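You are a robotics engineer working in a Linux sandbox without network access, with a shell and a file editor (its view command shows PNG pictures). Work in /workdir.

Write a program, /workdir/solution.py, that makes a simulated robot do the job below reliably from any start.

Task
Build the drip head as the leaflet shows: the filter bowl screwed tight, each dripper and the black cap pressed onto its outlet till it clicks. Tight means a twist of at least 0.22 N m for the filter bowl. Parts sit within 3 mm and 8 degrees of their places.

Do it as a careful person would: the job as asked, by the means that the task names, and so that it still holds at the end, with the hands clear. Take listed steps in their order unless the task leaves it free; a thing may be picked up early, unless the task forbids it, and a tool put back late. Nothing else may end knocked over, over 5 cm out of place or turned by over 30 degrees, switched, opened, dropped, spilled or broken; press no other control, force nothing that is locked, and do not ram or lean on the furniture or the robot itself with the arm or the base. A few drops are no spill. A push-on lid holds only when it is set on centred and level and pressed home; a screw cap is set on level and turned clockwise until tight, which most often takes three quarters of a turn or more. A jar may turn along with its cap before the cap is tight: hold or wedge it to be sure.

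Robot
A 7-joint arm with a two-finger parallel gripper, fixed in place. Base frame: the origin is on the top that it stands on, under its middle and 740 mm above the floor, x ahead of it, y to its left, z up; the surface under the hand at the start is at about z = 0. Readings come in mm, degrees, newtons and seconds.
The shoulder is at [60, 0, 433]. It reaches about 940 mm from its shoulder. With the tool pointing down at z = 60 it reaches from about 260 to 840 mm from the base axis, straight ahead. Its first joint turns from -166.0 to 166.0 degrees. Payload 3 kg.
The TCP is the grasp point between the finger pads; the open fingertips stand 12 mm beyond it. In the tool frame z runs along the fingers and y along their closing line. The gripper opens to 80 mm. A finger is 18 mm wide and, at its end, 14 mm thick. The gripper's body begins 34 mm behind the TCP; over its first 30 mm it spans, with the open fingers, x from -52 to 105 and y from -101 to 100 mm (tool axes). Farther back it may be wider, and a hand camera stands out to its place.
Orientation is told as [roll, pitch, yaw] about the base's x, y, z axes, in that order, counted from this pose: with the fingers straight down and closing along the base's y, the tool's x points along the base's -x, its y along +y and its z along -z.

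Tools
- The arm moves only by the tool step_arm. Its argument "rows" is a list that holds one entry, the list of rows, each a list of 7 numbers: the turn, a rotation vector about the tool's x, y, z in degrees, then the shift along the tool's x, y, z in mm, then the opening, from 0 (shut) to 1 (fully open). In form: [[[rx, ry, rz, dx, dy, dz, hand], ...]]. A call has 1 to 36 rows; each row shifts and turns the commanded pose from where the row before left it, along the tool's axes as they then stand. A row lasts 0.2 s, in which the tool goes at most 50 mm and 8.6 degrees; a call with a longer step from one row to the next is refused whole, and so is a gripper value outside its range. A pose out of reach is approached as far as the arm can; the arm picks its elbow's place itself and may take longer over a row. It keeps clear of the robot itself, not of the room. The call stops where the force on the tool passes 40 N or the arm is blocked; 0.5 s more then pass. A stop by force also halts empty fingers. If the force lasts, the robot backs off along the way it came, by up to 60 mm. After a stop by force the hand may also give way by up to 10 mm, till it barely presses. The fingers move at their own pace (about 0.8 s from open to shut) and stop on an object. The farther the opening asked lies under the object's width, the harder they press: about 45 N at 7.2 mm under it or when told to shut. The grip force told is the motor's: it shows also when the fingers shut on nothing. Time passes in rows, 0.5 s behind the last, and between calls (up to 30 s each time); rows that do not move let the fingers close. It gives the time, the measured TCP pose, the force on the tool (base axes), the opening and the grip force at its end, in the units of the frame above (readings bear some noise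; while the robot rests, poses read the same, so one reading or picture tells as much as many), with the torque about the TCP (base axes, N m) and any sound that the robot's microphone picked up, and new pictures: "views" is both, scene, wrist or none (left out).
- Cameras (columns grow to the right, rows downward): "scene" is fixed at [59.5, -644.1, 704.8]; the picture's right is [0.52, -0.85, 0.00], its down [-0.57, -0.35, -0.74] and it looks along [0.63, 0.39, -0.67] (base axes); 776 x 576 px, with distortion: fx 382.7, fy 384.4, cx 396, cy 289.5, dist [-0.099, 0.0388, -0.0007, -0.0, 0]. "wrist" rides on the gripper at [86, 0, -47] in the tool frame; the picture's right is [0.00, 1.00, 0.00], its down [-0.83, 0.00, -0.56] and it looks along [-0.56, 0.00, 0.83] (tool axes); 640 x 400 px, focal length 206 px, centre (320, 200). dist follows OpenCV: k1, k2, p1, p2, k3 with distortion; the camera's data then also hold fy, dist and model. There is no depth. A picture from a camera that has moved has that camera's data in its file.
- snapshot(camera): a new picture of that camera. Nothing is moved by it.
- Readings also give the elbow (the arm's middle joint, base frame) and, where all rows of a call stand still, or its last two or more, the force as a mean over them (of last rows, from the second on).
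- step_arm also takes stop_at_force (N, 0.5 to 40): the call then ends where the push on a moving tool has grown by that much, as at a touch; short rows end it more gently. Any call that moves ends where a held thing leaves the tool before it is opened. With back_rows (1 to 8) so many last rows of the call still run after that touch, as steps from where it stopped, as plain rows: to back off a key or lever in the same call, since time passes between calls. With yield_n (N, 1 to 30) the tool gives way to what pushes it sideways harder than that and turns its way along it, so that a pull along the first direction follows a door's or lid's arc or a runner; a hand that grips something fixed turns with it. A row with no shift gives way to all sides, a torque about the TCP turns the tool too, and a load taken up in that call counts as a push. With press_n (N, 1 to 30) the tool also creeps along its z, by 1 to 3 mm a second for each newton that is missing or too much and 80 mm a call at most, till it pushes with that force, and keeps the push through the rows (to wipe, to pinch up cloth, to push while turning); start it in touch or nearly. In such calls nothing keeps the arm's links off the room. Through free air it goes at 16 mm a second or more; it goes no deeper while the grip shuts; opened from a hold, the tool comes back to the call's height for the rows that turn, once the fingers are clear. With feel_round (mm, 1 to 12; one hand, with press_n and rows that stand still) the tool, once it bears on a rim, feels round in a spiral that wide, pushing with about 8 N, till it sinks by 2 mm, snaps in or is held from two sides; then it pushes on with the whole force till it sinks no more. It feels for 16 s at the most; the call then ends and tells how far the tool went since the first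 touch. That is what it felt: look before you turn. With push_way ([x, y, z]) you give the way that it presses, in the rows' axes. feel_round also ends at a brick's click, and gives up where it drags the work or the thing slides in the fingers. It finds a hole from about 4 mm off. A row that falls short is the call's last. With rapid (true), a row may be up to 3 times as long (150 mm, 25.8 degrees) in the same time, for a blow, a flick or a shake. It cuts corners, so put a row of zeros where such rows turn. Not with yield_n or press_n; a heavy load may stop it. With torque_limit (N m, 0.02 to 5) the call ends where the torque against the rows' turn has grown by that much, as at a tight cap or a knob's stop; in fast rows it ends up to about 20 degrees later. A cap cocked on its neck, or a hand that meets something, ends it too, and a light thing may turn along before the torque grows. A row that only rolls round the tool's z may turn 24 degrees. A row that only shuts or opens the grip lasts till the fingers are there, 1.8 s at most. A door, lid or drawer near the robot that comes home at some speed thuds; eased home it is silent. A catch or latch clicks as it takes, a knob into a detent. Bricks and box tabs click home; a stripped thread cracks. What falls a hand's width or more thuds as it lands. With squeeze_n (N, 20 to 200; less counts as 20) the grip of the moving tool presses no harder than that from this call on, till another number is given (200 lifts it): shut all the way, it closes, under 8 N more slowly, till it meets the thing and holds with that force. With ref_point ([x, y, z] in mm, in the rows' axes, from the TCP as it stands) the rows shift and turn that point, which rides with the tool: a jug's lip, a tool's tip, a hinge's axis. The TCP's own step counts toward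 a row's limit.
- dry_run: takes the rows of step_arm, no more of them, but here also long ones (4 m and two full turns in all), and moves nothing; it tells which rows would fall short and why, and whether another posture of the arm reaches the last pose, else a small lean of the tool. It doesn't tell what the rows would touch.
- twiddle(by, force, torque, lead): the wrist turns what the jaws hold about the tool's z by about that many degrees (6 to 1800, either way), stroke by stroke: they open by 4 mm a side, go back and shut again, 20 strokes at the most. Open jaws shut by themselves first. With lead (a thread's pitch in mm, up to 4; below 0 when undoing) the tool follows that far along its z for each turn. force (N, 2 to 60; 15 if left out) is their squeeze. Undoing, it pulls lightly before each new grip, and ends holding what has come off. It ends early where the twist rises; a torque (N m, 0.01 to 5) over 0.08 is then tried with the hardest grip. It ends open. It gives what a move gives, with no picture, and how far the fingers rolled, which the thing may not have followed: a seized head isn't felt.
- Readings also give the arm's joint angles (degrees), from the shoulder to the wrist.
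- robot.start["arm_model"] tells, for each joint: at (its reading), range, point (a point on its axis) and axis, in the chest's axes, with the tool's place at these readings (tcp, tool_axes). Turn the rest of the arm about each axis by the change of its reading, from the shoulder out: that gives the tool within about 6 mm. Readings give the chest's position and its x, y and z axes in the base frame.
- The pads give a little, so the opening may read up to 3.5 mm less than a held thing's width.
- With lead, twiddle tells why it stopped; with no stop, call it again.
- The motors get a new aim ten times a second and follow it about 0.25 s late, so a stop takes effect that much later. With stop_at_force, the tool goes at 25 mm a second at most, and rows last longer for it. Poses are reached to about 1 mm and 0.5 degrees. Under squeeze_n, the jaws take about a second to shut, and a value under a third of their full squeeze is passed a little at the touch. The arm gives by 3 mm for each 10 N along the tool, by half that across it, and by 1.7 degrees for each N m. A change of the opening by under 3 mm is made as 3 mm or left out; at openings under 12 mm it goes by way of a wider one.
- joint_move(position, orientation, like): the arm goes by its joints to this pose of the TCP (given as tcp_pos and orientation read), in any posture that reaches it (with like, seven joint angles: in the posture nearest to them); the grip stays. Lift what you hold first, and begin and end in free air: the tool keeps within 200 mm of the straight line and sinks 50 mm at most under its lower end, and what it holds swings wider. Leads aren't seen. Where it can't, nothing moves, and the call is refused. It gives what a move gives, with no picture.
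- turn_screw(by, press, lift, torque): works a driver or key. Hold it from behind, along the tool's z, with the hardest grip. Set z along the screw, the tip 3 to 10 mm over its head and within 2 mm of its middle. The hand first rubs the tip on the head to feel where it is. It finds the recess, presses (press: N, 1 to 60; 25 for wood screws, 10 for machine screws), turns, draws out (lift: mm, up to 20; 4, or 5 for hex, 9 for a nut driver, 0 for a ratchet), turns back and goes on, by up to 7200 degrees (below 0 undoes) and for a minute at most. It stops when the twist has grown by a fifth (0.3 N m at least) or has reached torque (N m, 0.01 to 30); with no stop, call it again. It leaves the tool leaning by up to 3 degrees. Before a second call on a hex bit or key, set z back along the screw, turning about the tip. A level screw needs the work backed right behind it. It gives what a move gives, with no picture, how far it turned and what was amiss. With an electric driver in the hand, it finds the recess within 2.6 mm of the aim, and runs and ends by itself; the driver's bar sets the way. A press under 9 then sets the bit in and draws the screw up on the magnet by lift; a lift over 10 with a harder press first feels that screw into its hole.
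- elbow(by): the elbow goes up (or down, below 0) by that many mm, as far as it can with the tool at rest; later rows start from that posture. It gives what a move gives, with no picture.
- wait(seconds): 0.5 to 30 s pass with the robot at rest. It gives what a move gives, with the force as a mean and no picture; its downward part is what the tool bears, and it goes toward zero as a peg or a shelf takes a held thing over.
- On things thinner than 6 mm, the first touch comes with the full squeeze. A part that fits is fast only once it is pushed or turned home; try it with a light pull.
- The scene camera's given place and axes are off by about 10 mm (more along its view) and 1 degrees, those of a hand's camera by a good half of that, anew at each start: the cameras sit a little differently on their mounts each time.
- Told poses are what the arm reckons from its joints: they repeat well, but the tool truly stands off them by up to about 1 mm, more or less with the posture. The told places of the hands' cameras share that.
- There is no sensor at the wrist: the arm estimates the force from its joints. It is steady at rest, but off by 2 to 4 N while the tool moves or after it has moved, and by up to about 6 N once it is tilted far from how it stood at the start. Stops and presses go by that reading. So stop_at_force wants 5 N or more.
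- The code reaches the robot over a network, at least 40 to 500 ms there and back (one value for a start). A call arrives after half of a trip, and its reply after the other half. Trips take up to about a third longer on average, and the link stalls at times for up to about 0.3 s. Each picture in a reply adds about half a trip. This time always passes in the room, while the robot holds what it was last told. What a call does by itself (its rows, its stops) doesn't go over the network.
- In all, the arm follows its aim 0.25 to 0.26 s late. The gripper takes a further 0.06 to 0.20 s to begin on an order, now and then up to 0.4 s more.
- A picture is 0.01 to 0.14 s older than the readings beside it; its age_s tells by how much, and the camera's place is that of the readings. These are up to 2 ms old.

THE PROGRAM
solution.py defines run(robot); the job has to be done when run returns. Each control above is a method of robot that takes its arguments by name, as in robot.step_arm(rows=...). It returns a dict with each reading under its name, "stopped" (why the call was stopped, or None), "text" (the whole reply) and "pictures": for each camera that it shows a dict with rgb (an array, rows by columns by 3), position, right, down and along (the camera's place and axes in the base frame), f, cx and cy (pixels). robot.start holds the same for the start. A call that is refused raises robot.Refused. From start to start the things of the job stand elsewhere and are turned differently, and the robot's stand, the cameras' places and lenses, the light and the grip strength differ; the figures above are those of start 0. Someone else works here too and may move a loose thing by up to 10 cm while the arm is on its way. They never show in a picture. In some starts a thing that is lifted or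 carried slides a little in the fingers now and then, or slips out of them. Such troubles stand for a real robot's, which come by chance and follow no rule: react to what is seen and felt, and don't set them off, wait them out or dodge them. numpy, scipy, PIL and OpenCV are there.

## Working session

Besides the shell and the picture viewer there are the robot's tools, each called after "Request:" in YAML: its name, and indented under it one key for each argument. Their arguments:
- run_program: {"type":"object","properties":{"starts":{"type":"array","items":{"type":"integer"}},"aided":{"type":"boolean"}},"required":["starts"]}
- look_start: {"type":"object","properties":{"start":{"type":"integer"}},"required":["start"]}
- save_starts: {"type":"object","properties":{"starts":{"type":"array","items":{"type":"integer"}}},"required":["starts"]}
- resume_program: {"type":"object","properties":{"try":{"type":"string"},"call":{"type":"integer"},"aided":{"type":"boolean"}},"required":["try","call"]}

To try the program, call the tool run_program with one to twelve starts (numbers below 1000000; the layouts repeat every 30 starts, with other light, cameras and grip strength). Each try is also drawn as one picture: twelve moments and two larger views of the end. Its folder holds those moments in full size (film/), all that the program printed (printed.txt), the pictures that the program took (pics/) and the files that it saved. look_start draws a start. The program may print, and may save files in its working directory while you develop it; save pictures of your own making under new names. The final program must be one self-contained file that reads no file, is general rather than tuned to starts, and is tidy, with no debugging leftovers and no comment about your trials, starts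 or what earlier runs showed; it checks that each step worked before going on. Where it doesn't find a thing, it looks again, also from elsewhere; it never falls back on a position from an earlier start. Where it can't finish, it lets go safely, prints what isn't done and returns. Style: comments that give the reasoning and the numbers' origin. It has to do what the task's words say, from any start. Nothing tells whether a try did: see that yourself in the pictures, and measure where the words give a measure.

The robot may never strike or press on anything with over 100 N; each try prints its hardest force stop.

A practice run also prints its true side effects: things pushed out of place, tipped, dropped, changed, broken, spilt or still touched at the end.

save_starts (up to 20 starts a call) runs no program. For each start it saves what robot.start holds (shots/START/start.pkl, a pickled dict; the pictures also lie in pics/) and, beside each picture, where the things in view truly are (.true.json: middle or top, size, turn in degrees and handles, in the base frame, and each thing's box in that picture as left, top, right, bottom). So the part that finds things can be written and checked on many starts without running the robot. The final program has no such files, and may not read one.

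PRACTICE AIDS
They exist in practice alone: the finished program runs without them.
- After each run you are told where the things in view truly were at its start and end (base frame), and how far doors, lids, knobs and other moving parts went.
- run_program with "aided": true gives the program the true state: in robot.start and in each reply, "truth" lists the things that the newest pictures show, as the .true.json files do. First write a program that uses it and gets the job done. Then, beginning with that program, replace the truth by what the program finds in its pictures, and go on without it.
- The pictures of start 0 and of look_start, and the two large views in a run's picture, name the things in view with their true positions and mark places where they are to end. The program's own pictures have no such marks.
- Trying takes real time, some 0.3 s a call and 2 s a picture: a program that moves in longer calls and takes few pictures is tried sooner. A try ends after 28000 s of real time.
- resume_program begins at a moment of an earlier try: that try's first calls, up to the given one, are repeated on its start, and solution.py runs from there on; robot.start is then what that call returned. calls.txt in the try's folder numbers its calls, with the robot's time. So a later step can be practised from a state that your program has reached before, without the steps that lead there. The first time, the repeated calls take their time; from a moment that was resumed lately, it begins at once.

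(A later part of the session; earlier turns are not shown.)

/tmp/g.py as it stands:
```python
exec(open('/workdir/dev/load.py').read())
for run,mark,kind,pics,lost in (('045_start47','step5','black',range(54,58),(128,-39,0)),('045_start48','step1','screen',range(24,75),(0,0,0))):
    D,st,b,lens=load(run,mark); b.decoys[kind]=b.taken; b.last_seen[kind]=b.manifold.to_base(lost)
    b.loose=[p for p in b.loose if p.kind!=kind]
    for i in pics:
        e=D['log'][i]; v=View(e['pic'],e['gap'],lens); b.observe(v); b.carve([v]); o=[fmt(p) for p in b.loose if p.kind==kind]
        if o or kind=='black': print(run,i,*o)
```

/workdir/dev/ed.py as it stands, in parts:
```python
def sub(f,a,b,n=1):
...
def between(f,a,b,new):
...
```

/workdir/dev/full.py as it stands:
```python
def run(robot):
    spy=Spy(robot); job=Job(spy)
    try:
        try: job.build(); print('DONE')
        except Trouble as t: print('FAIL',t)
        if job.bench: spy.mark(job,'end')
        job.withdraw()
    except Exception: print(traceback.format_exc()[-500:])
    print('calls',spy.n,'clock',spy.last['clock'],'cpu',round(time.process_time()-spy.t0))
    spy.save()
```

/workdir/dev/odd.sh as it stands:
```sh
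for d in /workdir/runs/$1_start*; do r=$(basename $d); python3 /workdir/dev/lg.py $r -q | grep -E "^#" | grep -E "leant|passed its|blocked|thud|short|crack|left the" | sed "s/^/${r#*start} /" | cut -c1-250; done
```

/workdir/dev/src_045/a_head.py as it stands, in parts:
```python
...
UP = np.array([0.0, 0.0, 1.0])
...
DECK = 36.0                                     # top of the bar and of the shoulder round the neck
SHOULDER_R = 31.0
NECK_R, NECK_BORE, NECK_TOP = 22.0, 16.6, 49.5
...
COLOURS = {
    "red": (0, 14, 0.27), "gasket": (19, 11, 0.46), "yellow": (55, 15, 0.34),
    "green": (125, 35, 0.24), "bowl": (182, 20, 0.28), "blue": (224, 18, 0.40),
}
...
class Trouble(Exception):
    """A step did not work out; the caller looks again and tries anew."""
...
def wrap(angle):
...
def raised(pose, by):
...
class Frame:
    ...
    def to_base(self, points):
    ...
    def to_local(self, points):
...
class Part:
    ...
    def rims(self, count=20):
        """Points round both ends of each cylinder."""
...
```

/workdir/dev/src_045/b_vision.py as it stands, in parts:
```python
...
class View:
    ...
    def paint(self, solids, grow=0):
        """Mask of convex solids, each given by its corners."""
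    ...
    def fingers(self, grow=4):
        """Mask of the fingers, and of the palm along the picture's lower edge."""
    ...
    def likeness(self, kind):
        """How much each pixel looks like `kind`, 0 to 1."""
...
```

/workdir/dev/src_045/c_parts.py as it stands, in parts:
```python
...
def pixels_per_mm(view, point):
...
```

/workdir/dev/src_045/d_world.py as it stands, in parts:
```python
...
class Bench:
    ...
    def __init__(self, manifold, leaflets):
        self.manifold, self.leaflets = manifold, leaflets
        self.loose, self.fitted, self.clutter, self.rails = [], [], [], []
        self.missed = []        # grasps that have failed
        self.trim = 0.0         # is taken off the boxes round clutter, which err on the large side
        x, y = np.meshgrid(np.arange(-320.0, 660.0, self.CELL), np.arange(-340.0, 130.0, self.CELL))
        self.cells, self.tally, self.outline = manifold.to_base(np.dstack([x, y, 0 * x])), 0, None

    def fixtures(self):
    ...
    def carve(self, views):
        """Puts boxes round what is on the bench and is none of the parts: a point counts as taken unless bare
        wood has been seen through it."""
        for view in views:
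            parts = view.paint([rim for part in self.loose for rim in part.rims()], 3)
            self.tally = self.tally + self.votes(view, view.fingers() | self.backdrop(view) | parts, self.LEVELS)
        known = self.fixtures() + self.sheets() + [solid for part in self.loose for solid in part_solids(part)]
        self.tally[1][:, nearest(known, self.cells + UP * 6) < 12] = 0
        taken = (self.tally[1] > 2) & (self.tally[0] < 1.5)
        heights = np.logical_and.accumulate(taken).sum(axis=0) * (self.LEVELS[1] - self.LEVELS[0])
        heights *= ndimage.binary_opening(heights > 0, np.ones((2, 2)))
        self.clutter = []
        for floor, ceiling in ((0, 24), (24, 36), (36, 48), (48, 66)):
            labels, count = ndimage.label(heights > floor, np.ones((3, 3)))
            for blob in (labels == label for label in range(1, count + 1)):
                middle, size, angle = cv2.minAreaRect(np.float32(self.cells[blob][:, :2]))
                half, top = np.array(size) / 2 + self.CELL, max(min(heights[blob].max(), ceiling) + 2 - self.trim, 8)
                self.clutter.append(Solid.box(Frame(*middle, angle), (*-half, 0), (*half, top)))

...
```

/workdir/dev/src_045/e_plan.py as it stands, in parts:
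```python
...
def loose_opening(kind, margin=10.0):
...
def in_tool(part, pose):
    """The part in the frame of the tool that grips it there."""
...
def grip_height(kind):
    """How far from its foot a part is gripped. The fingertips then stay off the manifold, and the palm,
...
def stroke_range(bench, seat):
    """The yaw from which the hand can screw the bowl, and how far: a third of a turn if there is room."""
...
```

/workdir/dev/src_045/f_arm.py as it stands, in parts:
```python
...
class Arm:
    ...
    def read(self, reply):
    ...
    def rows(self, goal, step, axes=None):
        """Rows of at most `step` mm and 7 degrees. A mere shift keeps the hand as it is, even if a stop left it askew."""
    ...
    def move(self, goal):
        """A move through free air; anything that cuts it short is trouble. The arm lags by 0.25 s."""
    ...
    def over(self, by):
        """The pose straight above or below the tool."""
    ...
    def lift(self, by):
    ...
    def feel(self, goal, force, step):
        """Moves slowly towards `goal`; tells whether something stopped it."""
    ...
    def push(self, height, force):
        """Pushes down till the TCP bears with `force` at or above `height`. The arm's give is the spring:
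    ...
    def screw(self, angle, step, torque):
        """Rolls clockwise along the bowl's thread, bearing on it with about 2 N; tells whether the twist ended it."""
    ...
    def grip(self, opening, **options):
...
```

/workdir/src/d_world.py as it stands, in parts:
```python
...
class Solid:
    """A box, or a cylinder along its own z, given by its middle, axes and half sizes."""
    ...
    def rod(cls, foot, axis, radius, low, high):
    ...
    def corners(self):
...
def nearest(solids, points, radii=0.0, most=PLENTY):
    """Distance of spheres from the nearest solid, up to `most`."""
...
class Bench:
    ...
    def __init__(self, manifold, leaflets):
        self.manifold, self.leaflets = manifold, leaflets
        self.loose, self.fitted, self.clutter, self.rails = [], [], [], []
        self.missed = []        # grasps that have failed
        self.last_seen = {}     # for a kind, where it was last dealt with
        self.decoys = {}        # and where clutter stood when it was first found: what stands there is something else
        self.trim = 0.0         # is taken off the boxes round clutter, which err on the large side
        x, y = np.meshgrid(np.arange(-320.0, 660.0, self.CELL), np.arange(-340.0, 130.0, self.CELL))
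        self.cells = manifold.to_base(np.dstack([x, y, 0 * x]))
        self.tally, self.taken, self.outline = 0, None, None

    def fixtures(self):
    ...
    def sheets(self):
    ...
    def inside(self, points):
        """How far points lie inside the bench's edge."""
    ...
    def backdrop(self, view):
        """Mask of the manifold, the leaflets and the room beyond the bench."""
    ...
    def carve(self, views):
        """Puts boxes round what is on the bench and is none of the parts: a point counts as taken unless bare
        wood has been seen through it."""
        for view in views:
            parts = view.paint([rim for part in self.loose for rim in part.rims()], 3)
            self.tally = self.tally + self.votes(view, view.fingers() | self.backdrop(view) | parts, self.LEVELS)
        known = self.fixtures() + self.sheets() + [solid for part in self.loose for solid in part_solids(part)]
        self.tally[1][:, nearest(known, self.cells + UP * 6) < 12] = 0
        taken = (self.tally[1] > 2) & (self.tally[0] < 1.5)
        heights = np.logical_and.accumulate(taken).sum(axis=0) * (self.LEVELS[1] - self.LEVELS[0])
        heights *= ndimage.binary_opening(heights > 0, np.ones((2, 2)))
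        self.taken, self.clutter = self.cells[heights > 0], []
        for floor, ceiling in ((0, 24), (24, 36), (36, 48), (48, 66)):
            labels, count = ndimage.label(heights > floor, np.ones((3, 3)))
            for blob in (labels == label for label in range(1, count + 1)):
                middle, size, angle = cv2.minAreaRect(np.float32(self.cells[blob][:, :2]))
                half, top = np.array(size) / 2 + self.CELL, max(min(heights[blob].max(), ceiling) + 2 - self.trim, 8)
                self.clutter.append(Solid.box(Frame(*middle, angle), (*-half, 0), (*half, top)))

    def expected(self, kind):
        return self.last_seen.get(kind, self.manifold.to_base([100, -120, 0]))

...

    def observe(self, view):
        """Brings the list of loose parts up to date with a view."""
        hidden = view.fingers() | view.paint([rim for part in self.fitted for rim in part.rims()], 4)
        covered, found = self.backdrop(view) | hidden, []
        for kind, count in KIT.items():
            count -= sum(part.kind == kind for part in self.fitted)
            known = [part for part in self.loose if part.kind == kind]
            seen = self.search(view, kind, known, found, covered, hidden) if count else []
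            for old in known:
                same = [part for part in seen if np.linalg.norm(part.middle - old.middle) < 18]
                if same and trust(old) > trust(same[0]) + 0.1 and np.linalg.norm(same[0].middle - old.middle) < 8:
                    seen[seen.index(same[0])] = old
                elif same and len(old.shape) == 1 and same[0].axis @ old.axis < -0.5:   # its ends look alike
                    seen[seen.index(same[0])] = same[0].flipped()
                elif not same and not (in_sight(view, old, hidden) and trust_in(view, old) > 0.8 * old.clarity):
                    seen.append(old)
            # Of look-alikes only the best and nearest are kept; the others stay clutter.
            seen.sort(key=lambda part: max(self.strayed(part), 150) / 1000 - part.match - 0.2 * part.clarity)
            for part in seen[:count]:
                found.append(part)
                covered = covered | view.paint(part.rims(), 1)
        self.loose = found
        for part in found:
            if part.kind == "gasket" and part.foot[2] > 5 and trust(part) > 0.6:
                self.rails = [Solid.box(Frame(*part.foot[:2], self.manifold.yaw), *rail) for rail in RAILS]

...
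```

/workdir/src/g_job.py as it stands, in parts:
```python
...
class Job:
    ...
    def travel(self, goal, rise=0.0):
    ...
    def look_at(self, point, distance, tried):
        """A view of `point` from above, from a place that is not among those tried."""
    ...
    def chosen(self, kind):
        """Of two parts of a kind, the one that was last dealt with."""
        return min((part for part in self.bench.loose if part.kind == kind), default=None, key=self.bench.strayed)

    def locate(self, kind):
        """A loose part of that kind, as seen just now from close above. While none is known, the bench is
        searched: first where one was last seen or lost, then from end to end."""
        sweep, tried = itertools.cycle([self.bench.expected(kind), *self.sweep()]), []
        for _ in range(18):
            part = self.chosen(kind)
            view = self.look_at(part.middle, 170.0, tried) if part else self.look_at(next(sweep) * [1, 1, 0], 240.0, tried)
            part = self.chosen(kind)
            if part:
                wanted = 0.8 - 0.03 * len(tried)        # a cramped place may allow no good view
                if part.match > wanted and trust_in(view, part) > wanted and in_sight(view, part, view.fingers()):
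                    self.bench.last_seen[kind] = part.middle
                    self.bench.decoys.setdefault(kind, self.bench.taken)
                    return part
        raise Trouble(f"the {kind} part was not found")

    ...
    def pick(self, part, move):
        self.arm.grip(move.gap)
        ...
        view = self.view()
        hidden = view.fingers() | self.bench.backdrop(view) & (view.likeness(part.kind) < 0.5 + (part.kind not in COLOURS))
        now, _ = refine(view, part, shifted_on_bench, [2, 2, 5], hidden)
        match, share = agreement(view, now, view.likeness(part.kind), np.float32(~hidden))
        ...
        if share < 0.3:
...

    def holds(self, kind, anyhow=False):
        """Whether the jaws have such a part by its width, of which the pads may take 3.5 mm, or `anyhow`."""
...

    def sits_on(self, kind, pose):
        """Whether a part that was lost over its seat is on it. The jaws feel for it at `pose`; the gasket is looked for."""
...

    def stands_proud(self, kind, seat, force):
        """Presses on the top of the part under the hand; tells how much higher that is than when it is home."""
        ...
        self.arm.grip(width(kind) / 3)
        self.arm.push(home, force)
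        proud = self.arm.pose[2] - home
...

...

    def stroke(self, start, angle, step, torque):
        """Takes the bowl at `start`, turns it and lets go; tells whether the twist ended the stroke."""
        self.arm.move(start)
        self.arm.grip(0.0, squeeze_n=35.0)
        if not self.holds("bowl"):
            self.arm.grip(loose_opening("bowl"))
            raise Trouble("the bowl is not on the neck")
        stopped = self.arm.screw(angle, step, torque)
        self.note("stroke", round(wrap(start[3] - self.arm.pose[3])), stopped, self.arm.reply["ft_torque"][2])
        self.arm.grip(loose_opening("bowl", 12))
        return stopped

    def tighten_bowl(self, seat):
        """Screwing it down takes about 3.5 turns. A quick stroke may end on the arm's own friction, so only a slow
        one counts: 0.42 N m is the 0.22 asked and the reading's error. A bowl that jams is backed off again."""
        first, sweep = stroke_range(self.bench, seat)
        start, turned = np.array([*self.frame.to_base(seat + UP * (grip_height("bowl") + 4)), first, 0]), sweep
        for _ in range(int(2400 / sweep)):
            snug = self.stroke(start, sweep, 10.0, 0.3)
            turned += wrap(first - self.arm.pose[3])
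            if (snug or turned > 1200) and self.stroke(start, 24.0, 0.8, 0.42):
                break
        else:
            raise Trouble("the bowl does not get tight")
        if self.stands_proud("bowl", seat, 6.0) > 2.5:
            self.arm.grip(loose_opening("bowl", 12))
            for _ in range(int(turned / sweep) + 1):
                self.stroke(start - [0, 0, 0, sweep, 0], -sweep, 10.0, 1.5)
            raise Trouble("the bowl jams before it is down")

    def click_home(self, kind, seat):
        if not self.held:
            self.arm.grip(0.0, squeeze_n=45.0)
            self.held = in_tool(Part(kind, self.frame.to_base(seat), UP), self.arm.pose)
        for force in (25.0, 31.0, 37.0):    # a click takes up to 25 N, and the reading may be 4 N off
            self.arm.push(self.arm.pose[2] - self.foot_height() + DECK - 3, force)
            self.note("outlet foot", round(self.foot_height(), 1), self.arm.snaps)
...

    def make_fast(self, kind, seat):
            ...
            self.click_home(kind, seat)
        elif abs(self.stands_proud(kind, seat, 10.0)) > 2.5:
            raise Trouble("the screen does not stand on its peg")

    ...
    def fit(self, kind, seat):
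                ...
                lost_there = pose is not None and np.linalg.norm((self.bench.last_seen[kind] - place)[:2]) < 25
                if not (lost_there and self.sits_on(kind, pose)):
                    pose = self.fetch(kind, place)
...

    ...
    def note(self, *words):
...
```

View /workdir/dev/a.png

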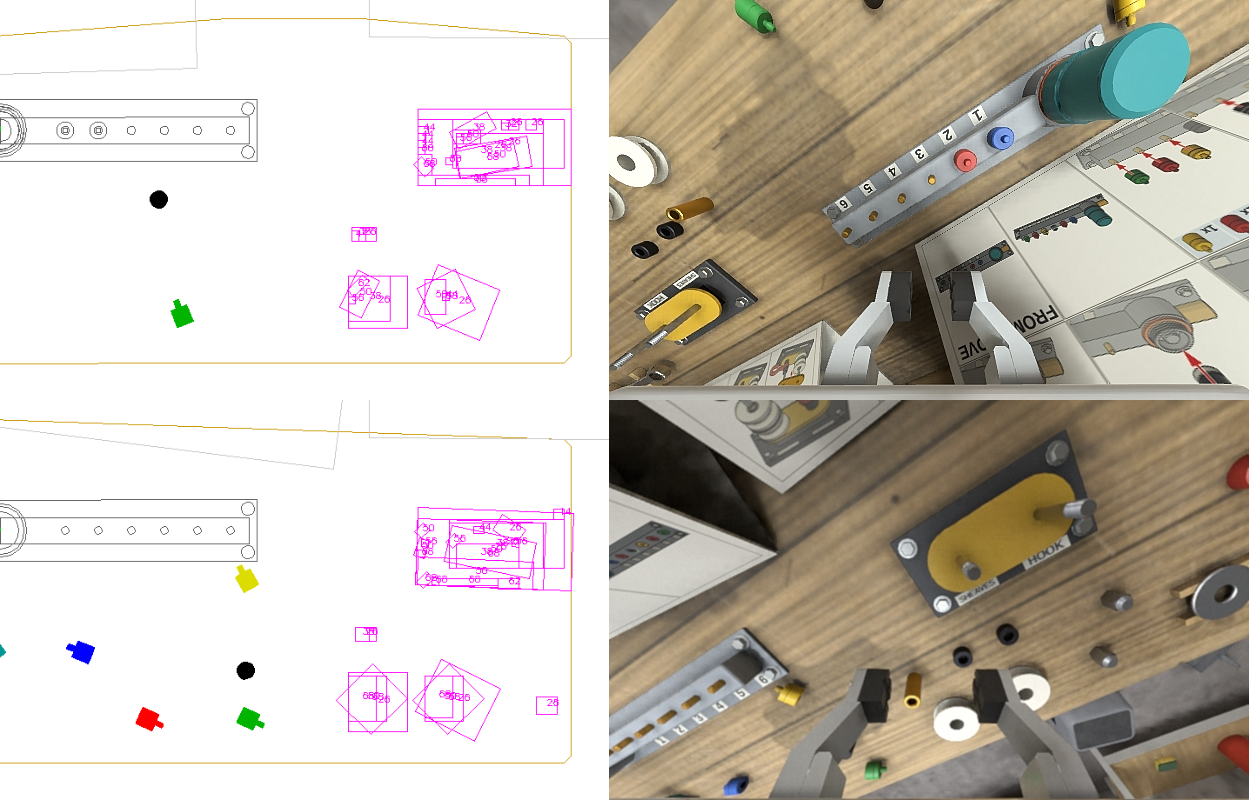

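```bash
cd /workdir && python3 - <<'E'
exec(open('/workdir/dev/ed.py').read())
sub('d','''        self.cells = manifold.to_base(np.dstack([x, y, 0 * x]))
        self.tally, self.taken, self.outline = 0, None, None
''','''        self.cells, self.tally, self.outline = manifold.to_base(np.dstack([x, y, 0 * x])), 0, None
''')
sub('d','''        self.taken, self.clutter = self.cells[heights > 0], []
''','''        self.clutter = []
''')
sub('d','''        self.decoys = {}        # and where clutter stood when it was first found: what stands there is something else
''','''        self.decoys = {}        # and where other things stood when it was first found
''')
between('d','    def expected(','    def observe(','''    def identify(self, part):
        self.last_seen[part.kind] = part.middle
        self.decoys.setdefault(part.kind, self.cells[self.tally[1, 0] > np.maximum(self.tally[0, 0], 1)])

    def expected(self, kind):
        return self.last_seen.get(kind, self.manifold.to_base([100, -120, 0]))

    def strayed(self, kind, place):
        return np.linalg.norm((place - self.expected(kind))[:2])

    def plausible(self, kind, place):
        """Whether such a part can lie there: on the bench near the manifold, and not inside something. Other
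        jobs on the bench have grey and black parts too, so those kinds are looked for only where they can have got to."""
        if kind not in COLOURS:
            decoy = any(np.hypot(*(self.decoys.get(kind, np.zeros((0, 3))) - place)[:, :2].T) < 14)
            if decoy or self.strayed(kind, place) > (250 if kind in self.last_seen else 360):
                return False
        x = self.manifold.to_local(place)[0]
        return x < 540 and self.inside(place)[0] > -12 and nearest(self.fixtures() + self.sheets(), place[None])[0] > 1

''')
sub('d','self.strayed(part), 150','self.strayed(kind, part.middle), 150')
sub('g','''                    self.bench.last_seen[kind] = part.middle
                    self.bench.decoys.setdefault(kind, self.bench.taken)
''','''                    self.bench.identify(part)
''')
sub('g','''default=None, key=self.bench.strayed)''','''default=None,
                   key=lambda part: self.bench.strayed(kind, part.middle))''')
# hover: other parts may hide it
sub('g','''        hidden = view.fingers() | self.bench.backdrop(view) & (view.likeness(part.kind) < 0.5 + (part.kind not in COLOURS))
''','''        others = view.paint([rim for other in self.bench.loose if other is not part for rim in other.rims()], 1)
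        own = (view.likeness(part.kind) > 0.5) & (part.kind in COLOURS)
        hidden = view.fingers() | (self.bench.backdrop(view) | others) & ~own
''')
between('g','    def sits_on(','    def stands_proud(','''    def sits_on(self, kind, seat, pose):
        """Whether a part that was let go or lost over its seat is on it. The gasket is looked for. For the others
        the jaws feel at `pose`; one that a light pull lifts is taken off, to be set on properly."""
        place = self.frame.to_base(seat)
        if kind == "gasket":
            view = self.look_at(place, 170.0, [])
            near = view.paint([Solid.rod(place, UP, SHOULDER_R + 5, 0, NECK_TOP - DECK).corners()])
            return view.likeness(kind)[near].sum() / pixels_per_mm(view, place) ** 2 > 400     # half of the ring, in mm2
        for margin in (20, 30, 30):     # a touch may settle one that is cocked
            self.arm.grip(loose_opening(kind, margin))
            self.travel(pose, 45)
            if not self.arm.feel(raised(pose, 2), 10.0, 4.0):
                break
        self.arm.grip(0.0, squeeze_n=20.0)
        there, held = self.holds(kind, anyhow=True), in_tool(Part(kind, place, UP), self.arm.pose)
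        if there and not self.arm.feel(self.arm.over(20), 10.0, 2.0):
            self.held = held
            raise Trouble(f"the {kind} part lay loose on its place")
        self.arm.grip(loose_opening(kind, 20))
        self.arm.lift(0 if there else 45)
        return there

''')
sub('g','self.sits_on(kind, pose)','self.sits_on(kind, seat, pose)')
between('g','    def stroke(','    def click_home(','''    def stroke(self, start, angle, step, torque):
        """Takes the bowl at `start`, turns it and lets go; tells whether the twist ended the stroke. The open hand
        takes a run-up, or the joints' friction would change sides within the stroke and pass for a twist."""
        self.arm.run(self.arm.rows(start + [0, 0, 0, 5 * np.sign(angle), 0], 40.0))
        self.arm.move(start)
        self.arm.grip(0.0, squeeze_n=35.0)
        if not self.holds("bowl"):
            self.arm.grip(loose_opening("bowl"))
            raise Trouble("the bowl is not on the neck")
        stopped = self.arm.screw(angle, step, torque)
        self.note("stroke", round(wrap(start[3] - self.arm.pose[3])), stopped, self.arm.reply["ft_torque"][2])
        self.arm.grip(loose_opening("bowl", 12))
        return stopped

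    def tighten_bowl(self, seat):
        """Screwing it down takes three turns. A quick stroke may end on the arm's own friction, so the bowl is
        tight only when a slow one cannot move it: 0.42 N m is the 0.22 asked and the reading's error.
        A bowl that jams is backed off again."""
        first, sweep = stroke_range(self.bench, seat)
        start, turned = np.array([*self.frame.to_base(seat + UP * (grip_height("bowl") + 4)), first, 0]), sweep
        while turned < 2000:
            snug = self.stroke(start, sweep, 10.0, 0.3)
            turned += wrap(first - self.arm.pose[3])
            if snug or turned > 1200:
                if self.stroke(start, 24.0, 0.8, 0.42) and wrap(first - self.arm.pose[3]) < 6:
                    break
                turned += wrap(first - self.arm.pose[3])
        else:
            raise Trouble("the bowl does not get tight")
        if self.stands_proud("bowl", seat, 10.0) > 2.5:
            self.arm.grip(loose_opening("bowl", 12))
            for _ in range(int(turned / sweep) + 1):
                self.stroke(start - [0, 0, 0, sweep, 0], -sweep, 10.0, 1.5)
            raise Trouble("the bowl jams before it is down")

''')
sub('g','def stands_proud(self, kind, seat, force):','def stands_proud(self, kind, seat):')
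sub('g','self.arm.push(home, force)','self.arm.push(home, 10.0)')
sub('g','seat, 10.0)','seat)',0)
E
OMP_NUM_THREADS=1 python3 - <<'E'
s=open('/tmp/g.py').read().replace("b.decoys[kind]=b.taken;","b.identify([p for p in b.loose if p.kind==kind][0]);")
exec(s)
E
grep -n "stands_proud" src/g_job.py; python3 dev/build.py dev/dbg.py dev/full.py
```

```text
045_start47 54
045_start47 55
045_start47 56
045_start47 57
341:    def stands_proud(self, kind, seat):
405:        if self.stands_proud("bowl", seat) > 2.5:
430:        elif abs(self.stands_proud(kind, seat)) > 2.5:
```

Request:
run_program:
  starts: [60,61,62,63,64,65,66,67,68,69,70,71]

```text
start 60: the program ran to its end; ended at 788 s after 512 calls; force stops 0; side effects: none; picture: runs/046_start60/film.png
truly, at the start (base frame, mm): filter screen middle [728.0, 28.0, 31.0], turned -7.0 degrees; rubber gasket middle [788.0, -72.0, 12.0], turned 91.0 degrees; filter bowl middle [752.0, 288.0, 27.0], turned 120.0 degrees; blue dripper middle [720.0, 133.0, 10.0], turned 67.0 degrees; red dripper middle [679.0, 197.0, 10.0], turned -121.0 degrees; blanking cap middle [799.0, 381.0, 10.0], turned 111.0 degrees; yellow dripper middle [711.0, 443.0, 10.0], turned 57.0 degrees; red dripper middle [771.0, 77.0, 10.0], turned 82.0 degrees; green dripper middle [824.0, -137.0, 10.0], turned -51.0 degrees; leaflet middle [384.0, 80.0, 133.0], turned 75.0 degrees; ignition lead boot middle [180.0, 148.0, 7.0], turned 91.0 degrees; ignition lead boot middle [178.0, 208.0, 7.0], turned 91.0 degrees
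truly, at the end (base frame, mm): rubber gasket middle [596.0, 69.0, 38.0], turned 113.0 degrees; filter bowl middle [595.0, 69.0, 75.0], turned -66.0 degrees; blue dripper middle [593.0, 144.0, 51.0], turned 27.0 degrees; red dripper middle [592.0, 182.0, 51.0], turned -59.0 degrees; blanking cap middle [591.0, 220.0, 46.0], turned -52.0 degrees; yellow dripper middle [590.0, 258.0, 51.0], turned -1.0 degrees; red dripper middle [589.0, 296.0, 51.0], turned -52.0 degrees; green dripper middle [588.0, 334.0, 51.0], turned -58.0 degrees; long axle sleeve middle [705.0, 487.0, 19.0], turned 91.0 degrees; short collar middle [703.0, 551.0, 6.0], turned 91.0 degrees; nylon sheave middle [779.0, 503.0, 8.0], turned 91.0 degrees; leaflet middle [384.0, 80.0, 133.0], turned 75.0 degrees; short collar middle [702.0, 606.0, 6.0], turned 91.0 degrees; nylon sheave middle [777.0, 593.0, 8.0], turned 91.0 degrees; leaflet middle [376.0, 698.0, 133.0], turned 91.0 degrees; cap nut middle [780.0, 688.0, 11.0], turned 91.0 degrees
T: a move ended early: the held thing left the tool; the comman
DONE
calls 512 clock 788.4 cpu 34

start 61: the program ran to its end; ended at 814 s after 504 calls; force stops 0; side effects: none; picture: runs/046_start61/film.png
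truly, at the start (base frame, mm): filter screen middle [671.0, -36.0, 31.0], turned -95.0 degrees; rubber gasket middle [731.0, -1.0, 12.0], turned 95.0 degrees; filter bowl middle [548.0, 29.0, 27.0], turned 175.0 degrees; blue dripper middle [696.0, 348.0, 10.0], turned 151.0 degrees; red dripper middle [742.0, 108.0, 10.0], turned 160.0 degrees; blanking cap middle [641.0, 233.0, 10.0], turned -173.0 degrees; yellow dripper middle [732.0, 434.0, 10.0], turned -132.0 degrees; red dripper middle [646.0, 432.0, 10.0], turned -134.0 degrees; green dripper middle [626.0, 164.0, 10.0], turned 106.0 degrees; leaflet middle [354.0, 214.0, 133.0], turned 102.0 degrees
truly, at the end (base frame, mm): rubber gasket middle [529.0, 125.0, 38.0], turned 86.0 degrees; filter bowl middle [528.0, 125.0, 75.0], turned 148.0 degrees; blue dripper middle [521.0, 200.0, 51.0], turned -22.0 degrees; red dripper middle [518.0, 238.0, 51.0], turned 50.0 degrees; blanking cap middle [514.0, 275.0, 46.0], turned 177.0 degrees; yellow dripper middle [510.0, 313.0, 51.0], turned 95.0 degrees; red dripper middle [507.0, 351.0, 51.0], turned 57.0 degrees; green dripper middle [503.0, 389.0, 51.0], turned 88.0 degrees; leaflet middle [354.0, 214.0, 133.0], turned 102.0 degrees; long axle sleeve middle [608.0, 550.0, 19.0], turned 95.0 degrees; short collar middle [602.0, 614.0, 6.0], turned 95.0 degrees; nylon sheave middle [682.0, 572.0, 8.0], turned 95.0 degrees; nylon sheave middle [673.0, 661.0, 8.0], turned 95.0 degrees; leaflet middle [265.0, 738.0, 133.0], turned 95.0 degrees
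DONE
calls 504 clock 813.7 cpu 34

start 62: the program ran to its end; ended at 794 s after 515 calls; force stops 0; side effects: none; picture: runs/046_start62/film.png
truly, at the start (base frame, mm): filter screen middle [686.0, 80.0, 31.0], turned 118.0 degrees; rubber gasket middle [836.0, -84.0, 12.0], turned 94.0 degrees; filter bowl middle [685.0, -44.0, 27.0], turned -1.0 degrees; blue dripper middle [709.0, 319.0, 10.0], turned 10.0 degrees; red dripper middle [775.0, 147.0, 10.0], turned 131.0 degrees; blanking cap middle [836.0, 69.0, 10.0], turned 98.0 degrees; yellow dripper middle [827.0, 133.0, 10.0], turned 119.0 degrees; red dripper middle [765.0, 278.0, 10.0], turned 16.0 degrees; green dripper middle [826.0, -12.0, 10.0], turned -73.0 degrees; leaflet middle [426.0, 86.0, 133.0], turned 74.0 degrees
truly, at the end (base frame, mm): red dripper middle [629.0, 160.0, 51.0], turned -151.0 degrees; blanking cap middle [626.0, 198.0, 46.0], turned 133.0 degrees; yellow dripper middle [624.0, 236.0, 51.0], turned -122.0 degrees; red dripper middle [621.0, 274.0, 51.0], turned -62.0 degrees; green dripper middle [618.0, 312.0, 51.0], turned -96.0 degrees; long axle sleeve middle [728.0, 470.0, 19.0], turned 94.0 degrees; short collar middle [723.0, 535.0, 6.0], turned 94.0 degrees; nylon sheave middle [802.0, 490.0, 8.0], turned 94.0 degrees; leaflet middle [426.0, 86.0, 133.0], turned 74.0 degrees; nylon sheave middle [795.0, 580.0, 8.0], turned 94.0 degrees; leaflet middle [390.0, 667.0, 133.0], turned 94.0 degrees; cap nut middle [794.0, 675.0, 11.0], turned 94.0 degrees
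DONE
calls 515 clock 793.7 cpu 36

start 63: the program ran to its end; ended at 774 s after 490 calls; force stops 0; side effects: none; picture: runs/046_start63/film.png
truly, at the start (base frame, mm): filter screen middle [680.0, 97.0, 31.0], turned -60.0 degrees; rubber gasket middle [747.0, -171.0, 12.0], turned 87.0 degrees; filter bowl middle [568.0, -175.0, 27.0], turned -4.0 degrees; blue dripper middle [677.0, -85.0, 10.0], turned -103.0 degrees; red dripper middle [626.0, 61.0, 10.0], turned 24.0 degrees; blanking cap middle [600.0, 338.0, 10.0], turned -17.0 degrees; yellow dripper middle [806.0, -91.0, 10.0], turned 84.0 degrees; red dripper middle [591.0, -92.0, 10.0], turned -26.0 degrees; green dripper middle [771.0, -244.0, 10.0], turned 42.0 degrees; leaflet middle [381.0, 146.0, 133.0], turned 79.0 degrees; ignition lead boot middle [160.0, 155.0, 7.0], turned 87.0 degrees; leaflet middle [395.0, 629.0, 133.0], turned 87.0 degrees; ignition lead boot middle [157.0, 96.0, 7.0], turned 87.0 degrees; long axle sleeve middle [707.0, 392.0, 19.0], turned 87.0 degrees; short collar middle [710.0, 457.0, 6.0], turned 87.0 degrees
truly, at the end (base frame, mm): rubber gasket middle [566.0, -16.0, 38.0], turned 84.0 degrees; filter bowl middle [565.0, -16.0, 75.0], turned -74.0 degrees; blue dripper middle [569.0, 59.0, 51.0], turned -51.0 degrees; red dripper middle [571.0, 96.0, 51.0], turned -173.0 degrees; blanking cap middle [573.0, 134.0, 46.0], turned -20.0 degrees; yellow dripper middle [575.0, 172.0, 51.0], turned 78.0 degrees; red dripper middle [577.0, 210.0, 51.0], turned -144.0 degrees; green dripper middle [579.0, 248.0, 51.0], turned 31.0 degrees; leaflet middle [381.0, 146.0, 133.0], turned 79.0 degrees; long axle sleeve middle [707.0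, 392.0, 19.0], turned 87.0 degrees; nylon sheave middle [783.0, 403.0, 8.0], turned 87.0 degrees; nylon sheave middle [787.0, 493.0, 8.0], turned 87.0 degrees; leaflet middle [395.0, 629.0, 133.0], turned 87.0 degrees
T: the red part slipped out
T: a move ended early: the held thing left the tool; the comman
T: a move ended early: the held thing left the tool; the comman
DONE
calls 490 clock 773.8 cpu 40

start 64: the program ran to its end; ended at 728 s after 470 calls; force stops 1, the hardest at 40 N; side effects: none; picture: runs/046_start64/film.png
truly, at the start (base frame, mm): filter screen middle [739.0, 163.0, 31.0], turned 13.0 degrees; rubber gasket middle [693.0, -109.0, 12.0], turned 87.0 degrees; filter bowl middle [688.0, -13.0, 27.0], turned 47.0 degrees; blue dripper middle [699.0, 212.0, 10.0], turned -41.0 degrees; red dripper middle [692.0, -166.0, 10.0], turned -51.0 degrees; blanking cap middle [528.0, 376.0, 10.0], turned -138.0 degrees; yellow dripper middle [568.0, 31.0, 10.0], turned -23.0 degrees; red dripper middle [585.0, 90.0, 10.0], turned 158.0 degrees; green dripper middle [529.0, -97.0, 10.0], turned -176.0 degrees; leaflet middle [341.0, 53.0, 133.0], turned 92.0 degrees
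truly, at the end (base frame, mm): rubber gasket middle [512.0, 46.0, 38.0], turned 85.0 degrees; filter bowl middle [511.0, 45.0, 75.0], turned -76.0 degrees; red dripper middle [523.0, 272.0, 51.0], turned -114.0 degrees; blanking cap middle [519.0, 196.0, 46.0], turned -142.0 degrees; yellow dripper middle [521.0, 234.0, 51.0], turned -48.0 degrees; red dripper middle [517.0, 158.0, 51.0], turned 57.0 degrees; green dripper middle [525.0, 310.0, 51.0], turned -144.0 degrees; long axle sleeve middle [652.0, 454.0, 19.0], turned 87.0 degrees; short collar middle [656.0, 518.0, 6.0], turned 87.0 degrees; nylon sheave middle [728.0, 465.0, 8.0], turned 87.0 degrees; leaflet middle [341.0, 53.0, 133.0], turned 92.0 degrees; nylon sheave middle [733.0, 554.0, 8.0], turned 87.0 degrees; leaflet middle [341.0, 690.0, 133.0], turned 87.0 degrees
DONE
calls 470 clock 727.6 cpu 32

start 65: the program ran to its end; ended at 897 s after 579 calls; force stops 0; side effects: none; picture: runs/046_start65/film.png
truly, at the start (base frame, mm): filter screen middle [496.0, 364.0, 31.0], turned -54.0 degrees; rubber gasket middle [599.0, 558.0, 12.0], turned 141.0 degrees; filter bowl middle [468.0, 630.0, 27.0], turned -33.0 degrees; blue dripper middle [553.0, 514.0, 10.0], turned -36.0 degrees; red dripper middle [279.0, 703.0, 10.0], turned 80.0 degrees; blanking cap middle [240.0, 749.0, 10.0], turned -154.0 degrees; yellow dripper middle [375.0, 402.0, 10.0], turned -82.0 degrees; red dripper middle [384.0, 731.0, 10.0], turned -112.0 degrees; green dripper middle [357.0, 633.0, 10.0], turned -141.0 degrees; leaflet middle [190.0, 372.0, 133.0], turned 136.0 degrees
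truly, at the end (base frame, mm): rubber gasket middle [363.0, 512.0, 38.0], turned 145.0 degrees; filter bowl middle [363.0, 512.0, 75.0], turned -74.0 degrees; blue dripper middle [306.0, 560.0, 51.0], turned -39.0 degrees; blanking cap middle [248.0, 610.0, 46.0], turned -179.0 degrees; yellow dripper middle [219.0, 634.0, 51.0], turned -64.0 degrees; red dripper middle [495.0, 730.0, 10.0], turned 62.0 degrees; green dripper middle [357.0, 633.0, 10.0], turned -141.0 degrees; leaflet middle [190.0, 372.0, 133.0], turned 136.0 degrees; long axle sleeve middle [126.0, 872.0, 19.0], turned 139.0 degrees; nylon sheave middle [163.0, 939.0, 8.0], turned 139.0 degrees
T: a move ended early: the held thing left the tool; the comman
T: a move ended early: the held thing left the tool; the comman
T: a move ended early: the held thing left the tool; the comman
T: no way to take the red part upright
T: no way to take the red part upright
T: no way to take the red part upright
T: no way to take the red part upright
T: no way to take the red part upright
FAIL no way to take the red part upright
calls 579 clock 897.2 cpu 53

start 66: the program ran to its end; ended at 822 s after 534 calls; force stops 0; side effects: none; picture: runs/046_start66/film.png
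truly, at the start (base frame, mm): filter screen middle [851.0, -104.0, 31.0], turned -59.0 degrees; rubber gasket middle [823.0, -40.0, 12.0], turned 93.0 degrees; filter bowl middle [703.0, 132.0, 27.0], turned -137.0 degrees; blue dripper middle [721.0, 250.0, 10.0], turned 121.0 degrees; red dripper middle [663.0, 378.0, 10.0], turned -44.0 degrees; blanking cap middle [743.0, 319.0, 10.0], turned 77.0 degrees; yellow dripper middle [715.0, 368.0, 10.0], turned 109.0 degrees; red dripper middle [784.0, 64.0, 10.0], turned -64.0 degrees; green dripper middle [806.0, 266.0, 10.0], turned -56.0 degrees; leaflet middle [426.0, 225.0, 133.0], turned 93.0 degrees; long axle sleeve middle [721.0, 515.0, 19.0], turned 93.0 degrees
truly, at the end (base frame, mm): rubber gasket middle [626.0, 95.0, 38.0], turned 97.0 degrees; filter bowl middle [625.0, 94.0, 75.0], turned -78.0 degrees; blue dripper middle [621.0, 169.0, 51.0], turned -135.0 degrees; red dripper middle [612.0, 321.0, 51.0], turned -81.0 degrees; blanking cap middle [616.0, 245.0, 46.0], turned 82.0 degrees; yellow dripper middle [614.0, 283.0, 51.0], turned -46.0 degrees; red dripper middle [619.0, 207.0, 51.0], turned -95.0 degrees; green dripper middle [610.0, 359.0, 51.0], turned -83.0 degrees; leaflet middle [426.0, 225.0, 133.0], turned 93.0 degrees; long axle sleeve middle [721.0, 515.0, 19.0], turned 93.0 degrees; short collar middle [717.0, 580.0, 6.0], turned 93.0 degrees; nylon sheave middle [795.0, 535.0, 8.0], turned 93.0 degrees; short collar middle [714.0, 635.0, 6.0], turned 93.0 degrees; nylon sheave middle [790.0, 625.0, 8.0], turned 93.0 degrees; leaflet middle [385.0, 716.0, 133.0], turned 93.0 degrees; cap nut middle [789.0, 720.0, 11.0], turned 93.0 degrees
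DONE
calls 534 clock 822.4 cpu 34

start 67: the program ran to its end; ended at 871 s after 502 calls; force stops 0; side effects: none; picture: runs/046_start67/film.png
truly, at the start (base frame, mm): filter screen middle [588.0, -126.0, 31.0], turned 114.0 degrees; rubber gasket middle [741.0, -202.0, 12.0], turned 83.0 degrees; filter bowl middle [763.0, -27.0, 27.0], turned 145.0 degrees; blue dripper middle [746.0, 234.0, 10.0], turned -161.0 degrees; red dripper middle [591.0, -195.0, 10.0], turned 73.0 degrees; blanking cap middle [697.0, 252.0, 10.0], turned -59.0 degrees; yellow dripper middle [728.0, 299.0, 10.0], turned 97.0 degrees; red dripper middle [706.0, 91.0, 10.0], turned 29.0 degrees; green dripper middle [745.0, 146.0, 10.0], turned 55.0 degrees; leaflet middle [379.0, 120.0, 133.0], turned 84.0 degrees
truly, at the end (base frame, mm): rubber gasket middle [570.0, -36.0, 38.0], turned 77.0 degrees; filter bowl middle [569.0, -35.0, 75.0], turned -84.0 degrees; blue dripper middle [578.0, 39.0, 51.0], turned 82.0 degrees; red dripper middle [596.0, 190.0, 51.0], turned 123.0 degrees; blanking cap middle [587.0, 114.0, 46.0], turned -66.0 degrees; yellow dripper middle [592.0, 152.0, 51.0], turned 75.0 degrees; red dripper middle [583.0, 77.0, 51.0], turned 42.0 degrees; green dripper middle [601.0, 228.0, 51.0], turned -66.0 degrees; long axle sleeve middle [738.0, 362.0, 19.0], turned 83.0 degrees; leaflet middle [379.0, 120.0, 133.0], turned 84.0 degrees; short collar middle [746.0, 427.0, 6.0], turned 83.0 degrees; nylon sheave middle [814.0, 368.0, 8.0], turned 83.0 degrees; short collar middle [752.0, 481.0, 6.0], turned 83.0 degrees; nylon sheave middle [825.0, 458.0, 8.0], turned 83.0 degrees; leaflet middle [443.0, 619.0, 133.0],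 turned 83.0 degrees; cap nut middle [841.0, 551.0, 11.0], turned 83.0 degrees
T: a move ended early: the held thing left the tool; the comman
T: a move ended early: the held thing left the tool; the comman
DONE
calls 502 clock 870.6 cpu 30

start 68: the program ran to its end; ended at 821 s after 497 calls; force stops 0; side effects: none; picture: runs/046_start68/film.png
truly, at the start (base frame, mm): filter screen middle [559.0, 22.0, 31.0], turned -169.0 degrees; rubber gasket middle [736.0, -47.0, 12.0], turned 87.0 degrees; filter bowl middle [663.0, 137.0, 27.0], turned 0.0 degrees; blue dripper middle [759.0, 290.0, 10.0], turned 67.0 degrees; red dripper middle [587.0, -56.0, 10.0], turned -83.0 degrees; blanking cap middle [718.0, 198.0, 10.0], turned 10.0 degrees; yellow dripper middle [671.0, 239.0, 10.0], turned -179.0 degrees; red dripper middle [799.0, 72.0, 10.0], turned -177.0 degrees; green dripper middle [760.0, 124.0, 10.0], turned 24.0 degrees; leaflet middle [371.0, 123.0, 133.0], turned 95.0 degrees
truly, at the end (base frame, mm): red dripper middle [564.0, 334.0, 51.0], turned -147.0 degrees; blanking cap middle [560.0, 258.0, 46.0], turned 7.0 degrees; yellow dripper middle [562.0, 296.0, 51.0], turned 62.0 degrees; green dripper middle [566.0, 372.0, 51.0], turned 77.0 degrees; long axle sleeve middle [693.0, 516.0, 19.0], turned 87.0 degrees; short collar middle [696.0, 581.0, 6.0], turned 87.0 degrees; nylon sheave middle [768.0, 527.0, 8.0], turned 87.0 degrees; leaflet middle [371.0, 123.0, 133.0], turned 95.0 degrees; nylon sheave middle [772.0, 617.0, 8.0], turned 87.0 degrees; leaflet middle [380.0, 751.0, 133.0], turned 87.0 degrees; cap nut middle [782.0, 712.0, 11.0], turned 87.0 degrees
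DONE
calls 497 clock 820.9 cpu 38

start 69: the program ran to its end; ended at 1038 s after 555 calls; force stops 0; side effects: none; picture: runs/046_start69/film.png
truly, at the start (base frame, mm): filter screen middle [771.0, -82.0, 31.0], turned -50.0 degrees; rubber gasket middle [761.0, -144.0, 12.0], turned 86.0 degrees; filter bowl middle [646.0, -139.0, 27.0], turned -34.0 degrees; blue dripper middle [656.0, 296.0, 10.0], turned -3.0 degrees; red dripper middle [669.0, 199.0, 10.0], turned 138.0 degrees; blanking cap middle [737.0, 289.0, 10.0], turned -146.0 degrees; yellow dripper middle [638.0, 86.0, 10.0], turned 113.0 degrees; red dripper middle [723.0, -58.0, 10.0], turned -141.0 degrees; green dripper middle [707.0, 132.0, 10.0], turned -97.0 degrees; leaflet middle [405.0, 80.0, 133.0], turned 80.0 degrees
truly, at the end (base frame, mm): rubber gasket middle [582.0, 14.0, 38.0], turned 67.0 degrees; filter bowl middle [581.0, 14.0, 75.0], turned -161.0 degrees; blue dripper middle [587.0, 88.0, 51.0], turned -96.0 degrees; red dripper middle [589.0, 126.0, 51.0], turned 33.0 degrees; blanking cap middle [592.0, 164.0, 46.0], turned -148.0 degrees; yellow dripper middle [595.0, 202.0, 51.0], turned -172.0 degrees; red dripper middle [597.0, 240.0, 51.0], turned -139.0 degrees; green dripper middle [600.0, 278.0, 51.0], turned -40.0 degrees; long axle sleeve middle [730.0, 419.0, 19.0], turned 86.0 degrees; leaflet middle [405.0, 80.0, 133.0], turned 80.0 degrees; short collar middle [734.0, 484.0, 6.0], turned 86.0 degrees; nylon sheave middle [806.0, 429.0, 8.0], turned 86.0 degrees; short collar middle [738.0, 539.0, 6.0], turned 86.0 degrees; nylon sheave middle [812.0, 519.0, 8.0], turned 86.0 degrees; leaflet middle [422.0, 661.0,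 133.0], turned 86.0 degrees; cap nut middle [824.0, 613.0, 11.0], turned 86.0 degrees
T: a move ended early: the held thing left the tool; the comman
DONE
calls 555 clock 1038.1 cpu 33

start 70: the program ran to its end; ended at 915 s after 528 calls; force stops 0; side effects: none; picture: runs/046_start70/film.png
truly, at the start (base frame, mm): filter screen middle [731.0, 145.0, 31.0], turned -144.0 degrees; rubber gasket middle [800.0, -46.0, 12.0], turned 92.0 degrees; filter bowl middle [514.0, -73.0, 27.0], turned -153.0 degrees; blue dripper middle [706.0, -34.0, 10.0], turned -51.0 degrees; red dripper middle [694.0, 306.0, 10.0], turned -64.0 degrees; blanking cap middle [745.0, 222.0, 10.0], turned -130.0 degrees; yellow dripper middle [657.0, 415.0, 10.0], turned 79.0 degrees; red dripper middle [692.0, 252.0, 10.0], turned 179.0 degrees; green dripper middle [833.0, 262.0, 10.0], turned -170.0 degrees; leaflet middle [449.0, 235.0, 133.0], turned 90.0 degrees; ignition lead boot middle [193.0, 181.0, 7.0], turned 91.0 degrees; ignition lead boot middle [192.0, 241.0, 7.0], turned 91.0 degrees
truly, at the end (base frame, mm): filter bowl middle [608.0, 98.0, 75.0], turned -35.0 degrees; blue dripper middle [607.0, 173.0, 51.0], turned 50.0 degrees; red dripper middle [604.0, 325.0, 51.0], turned -129.0 degrees; blanking cap middle [605.0, 249.0, 46.0], turned -129.0 degrees; yellow dripper middle [605.0, 287.0, 51.0], turned -150.0 degrees; red dripper middle [606.0, 211.0, 51.0], turned 32.0 degrees; green dripper middle [603.0, 363.0, 51.0], turned 112.0 degrees; leaflet middle [449.0, 235.0, 133.0], turned 90.0 degrees; long axle sleeve middle [721.0, 515.0, 19.0], turned 91.0 degrees; short collar middle [719.0, 580.0, 6.0], turned 91.0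 degrees; nylon sheave middle [795.0, 532.0, 8.0], turned 91.0 degrees; short collar middle [718.0, 635.0, 6.0], turned 91.0 degrees; nylon sheave middle [794.0, 622.0, 8.0], turned 91.0 degrees; leaflet middle [393.0, 730.0, 133.0], turned 91.0 degrees; cap nut middle [797.0, 717.0, 11.0], turned 91.0 degrees; cap nut middle [736.0, 746.0, 11.0], turned 91.0 degrees
DONE
calls 528 clock 914.9 cpu 33

start 71: the program ran to its end; ended at 918 s after 545 calls; force stops 0; side effects: none; picture: runs/046_start71/film.png
truly, at the start (base frame, mm): filter screen middle [536.0, 386.0, 31.0], turned -178.0 degrees; rubber gasket middle [646.0, 444.0, 12.0], turned 133.0 degrees; filter bowl middle [443.0, 557.0, 27.0], turned 84.0 degrees; blue dripper middle [263.0, 683.0, 10.0], turned 4.0 degrees; red dripper middle [245.0, 741.0, 10.0], turned 83.0 degrees; blanking cap middle [312.0, 744.0, 10.0], turned 162.0 degrees; yellow dripper middle [385.0, 687.0, 10.0], turned -55.0 degrees; red dripper middle [365.0, 624.0, 10.0], turned 37.0 degrees; green dripper middle [461.0, 434.0, 10.0], turned 3.0 degrees; leaflet middle [200.0, 356.0, 133.0], turned 130.0 degrees
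truly, at the end (base frame, mm): filter bowl middle [409.0, 419.0, 75.0], turned -33.0 degrees; blue dripper middle [357.0, 473.0, 51.0], turned 9.0 degrees; red dripper middle [253.0, 584.0, 51.0], turned 34.0 degrees; blanking cap middle [305.0, 528.0, 46.0], turned 163.0 degrees; yellow dripper middle [279.0, 556.0, 51.0], turned -2.0 degrees; red dripper middle [331.0, 501.0, 51.0], turned -23.0 degrees; green dripper middle [227.0, 611.0, 51.0], turned -32.0 degrees; long axle sleeve middle [211.0, 803.0, 19.0], turned 133.0 degrees; leaflet middle [200.0, 356.0, 133.0], turned 130.0 degrees; short collar middle [166.0, 850.0, 6.0], turned 133.0 degrees; nylon sheave middle [255.0, 865.0, 8.0], turned 133.0 degrees; short collar middle [129.0, 890.0, 6.0], turned 133.0 degrees; nylon sheave middle [193.0, 931.0, 8.0], turned 133.0 degrees; leaflet middle [-176.0, 740.0, 133.0], turned 133.0 degrees; cap nut middle [132.0, 1003.0, 11.0], turned 133.0 degrees; cap nut middle [68.0, 984.0, 11.0], turned 133.0 degrees
T: the black part has moved
T: a move ended early: the held thing left the tool; the comman
DONE
calls 545 clock 917.7 cpu 36
```

```bash
cd /workdir && python3 dev/slips.py 46; bash dev/odd.sh 046 | grep -v "left the"; python3 dev/lg.py 046_start65 380 480 -n | cut -c1-170 | head -24; cat > dev/strokes.py <<'E'
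import sys,re,glob
for d in sorted(glob.glob(f'/workdir/runs/{sys.argv[1]}_start*')):
    L=open(d+'/log.txt').read().split('\n'); o=[]; tot=0
    for i,l in enumerate(L):
        if l.startswith('stroke'):
            w=l.split(); slow="limit': 0.42" in L[i-1]; tot+=int(w[1])
            if w[2]=='True' : o.append(('S' if slow else 'q')+f"{w[1]}({w[3]})")
        if l.startswith('proud') and tot: o.append(f"tot{tot} P{l.split()[1]}")
    print(d.split('start')[1],' '.join(o)[:330])
E
python3 dev/strokes.py 046
```

```text
046_start60 18 picks: blu/t 4s d6 z45
046_start63 17 picks: red/t 7s d16 z33 | red/s 16s d71 z45 | gre/t 11s d160 z48
046_start65 16 picks: red/s 4s d108 z39 | yel/t 14s d1 z48 | yel/t 7s d2 z46
046_start67 20 picks: red/m 5s d54 z121 | red/t 8s d14 z42
046_start69 21 picks: bow/m 3s d1 z129
046_start71 21 picks: red/t 17s d91 z48
64 #65 32 {stop_at_force: 25.0} [511.5 46.6 52.1] [0.1 -0.1 132.2] F [-0.6 -0.2 0.1] gap 48.1 0.0 q [6 37 0 139 0 4 -126] stopped in row 31: the force on the tool passed its limit at 40 N (the readings are from after the stop) 
#387 joint_move   [518.8 475.2 48.0] [0.0 -0.1 162.4] F [-0.5 -0.8 -0.7] gap 0.0 23.3 stopped: the held thing left the tool 
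(387) TROUBLE a move ended early: the held thing left the tool 
(391) PLAN yellow(562.5,479.5,10.0|-58 m0.93 c0.95) [565.9 474.0 16.9 121.8 -34.0] 34.0 [519.3 472.4 18.3 -80.0 50.0] 18 turn
#402 joint_move   [563.8 474.0 45.7] [-0.1 0.6 44.7] F [0.0 -1.1 -0.9] gap 0.0 23.3 stopped: the held thing left the tool 
(402) TROUBLE a move ended early: the held thing left the tool 
(406) PLAN yellow(522.9,491.0,10.0|-116 m0.94 c0.95) [522.0 489.2 14.0 64.2 0.0] 34.0 [518.9 476.6 14.2 110.0 0.0] 41 shift
(420) PLAN yellow(518.4,478.0,10.0|-70 m0.95 c1.00) [520.6 471.9 16.9 109.7 -34.0] 34.0 [521.3 473.1 18.3 -60.0 50.0] 16 turn
(440) PLAN yellow(518.6,478.2,10.0|up m0.95 c1.00) [518.6 478.2 16.0 -30.0 0.0] 34.0 [219.2 634.9 52.2 -25.5 0.0] 9 mount
(461) touch 46.1
#462 2 {press_n: 8.0 feel_round: 3.0} [219.6 634.8 53.1] [0.1 1.4 -25.5] F [0.1 -0.8 0.6] gap 19.0 29.8 the tool went since the first touch: [0.5 -0.7 -9.1] | stopped in 
(463) outlet foot 35.3 1
(465) MARK step7 call 465
(470) NO WAY red(491.3,732.8,10.0|-28 m0.94 c1.00)
(472) NO WAY red(491.4,732.8,10.0|-28 m0.95 c1.00)
(474) NO WAY red(491.3,732.8,10.0|-28 m0.95 c1.00)
(476) NO WAY red(491.3,732.8,10.0|-28 m0.95 c1.00)
(478) NO WAY red(491.3,732.8,10.0|-27 m0.95 c1.00)
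(480) NO WAY red(491.3,732.8,10.0|-28 m0.95 c1.00)
60 q13(0.18) q73(0.09) S12(0.24) q3(0.16) S1(0.12) tot970 P-0.1
61 q120(0.43) S0(-0.02) tot961 P-0.1
62 q119(0.21) S3(-0.27) tot962 P-0.1
63 q4(-0.02) S3(-0.13) tot970 P-0.3
64 q120(0.23) S0(0.12) tot960 P-0.2
65 q120(0.14) S0(-0.03) tot964 P0.2
66 q120(0.37) S0(0.12) tot963 P-0.3
67 q2(-0.05) S4(0.18) tot969 P-0.1
68 q31(-0.22) q71(-0.15) q92(-0.49) S-1(-0.22) tot963 P-1.3
69 q7(0.11) q94(0.51) S23(0.26) q103(0.16) q94(-0.08) S1(-0.13) tot971 P-0.7
70 q1(0.05) S0(0.0) tot962 P-0.2
71 q119(-0.27) S0(0.06) tot962 P-0.4
```

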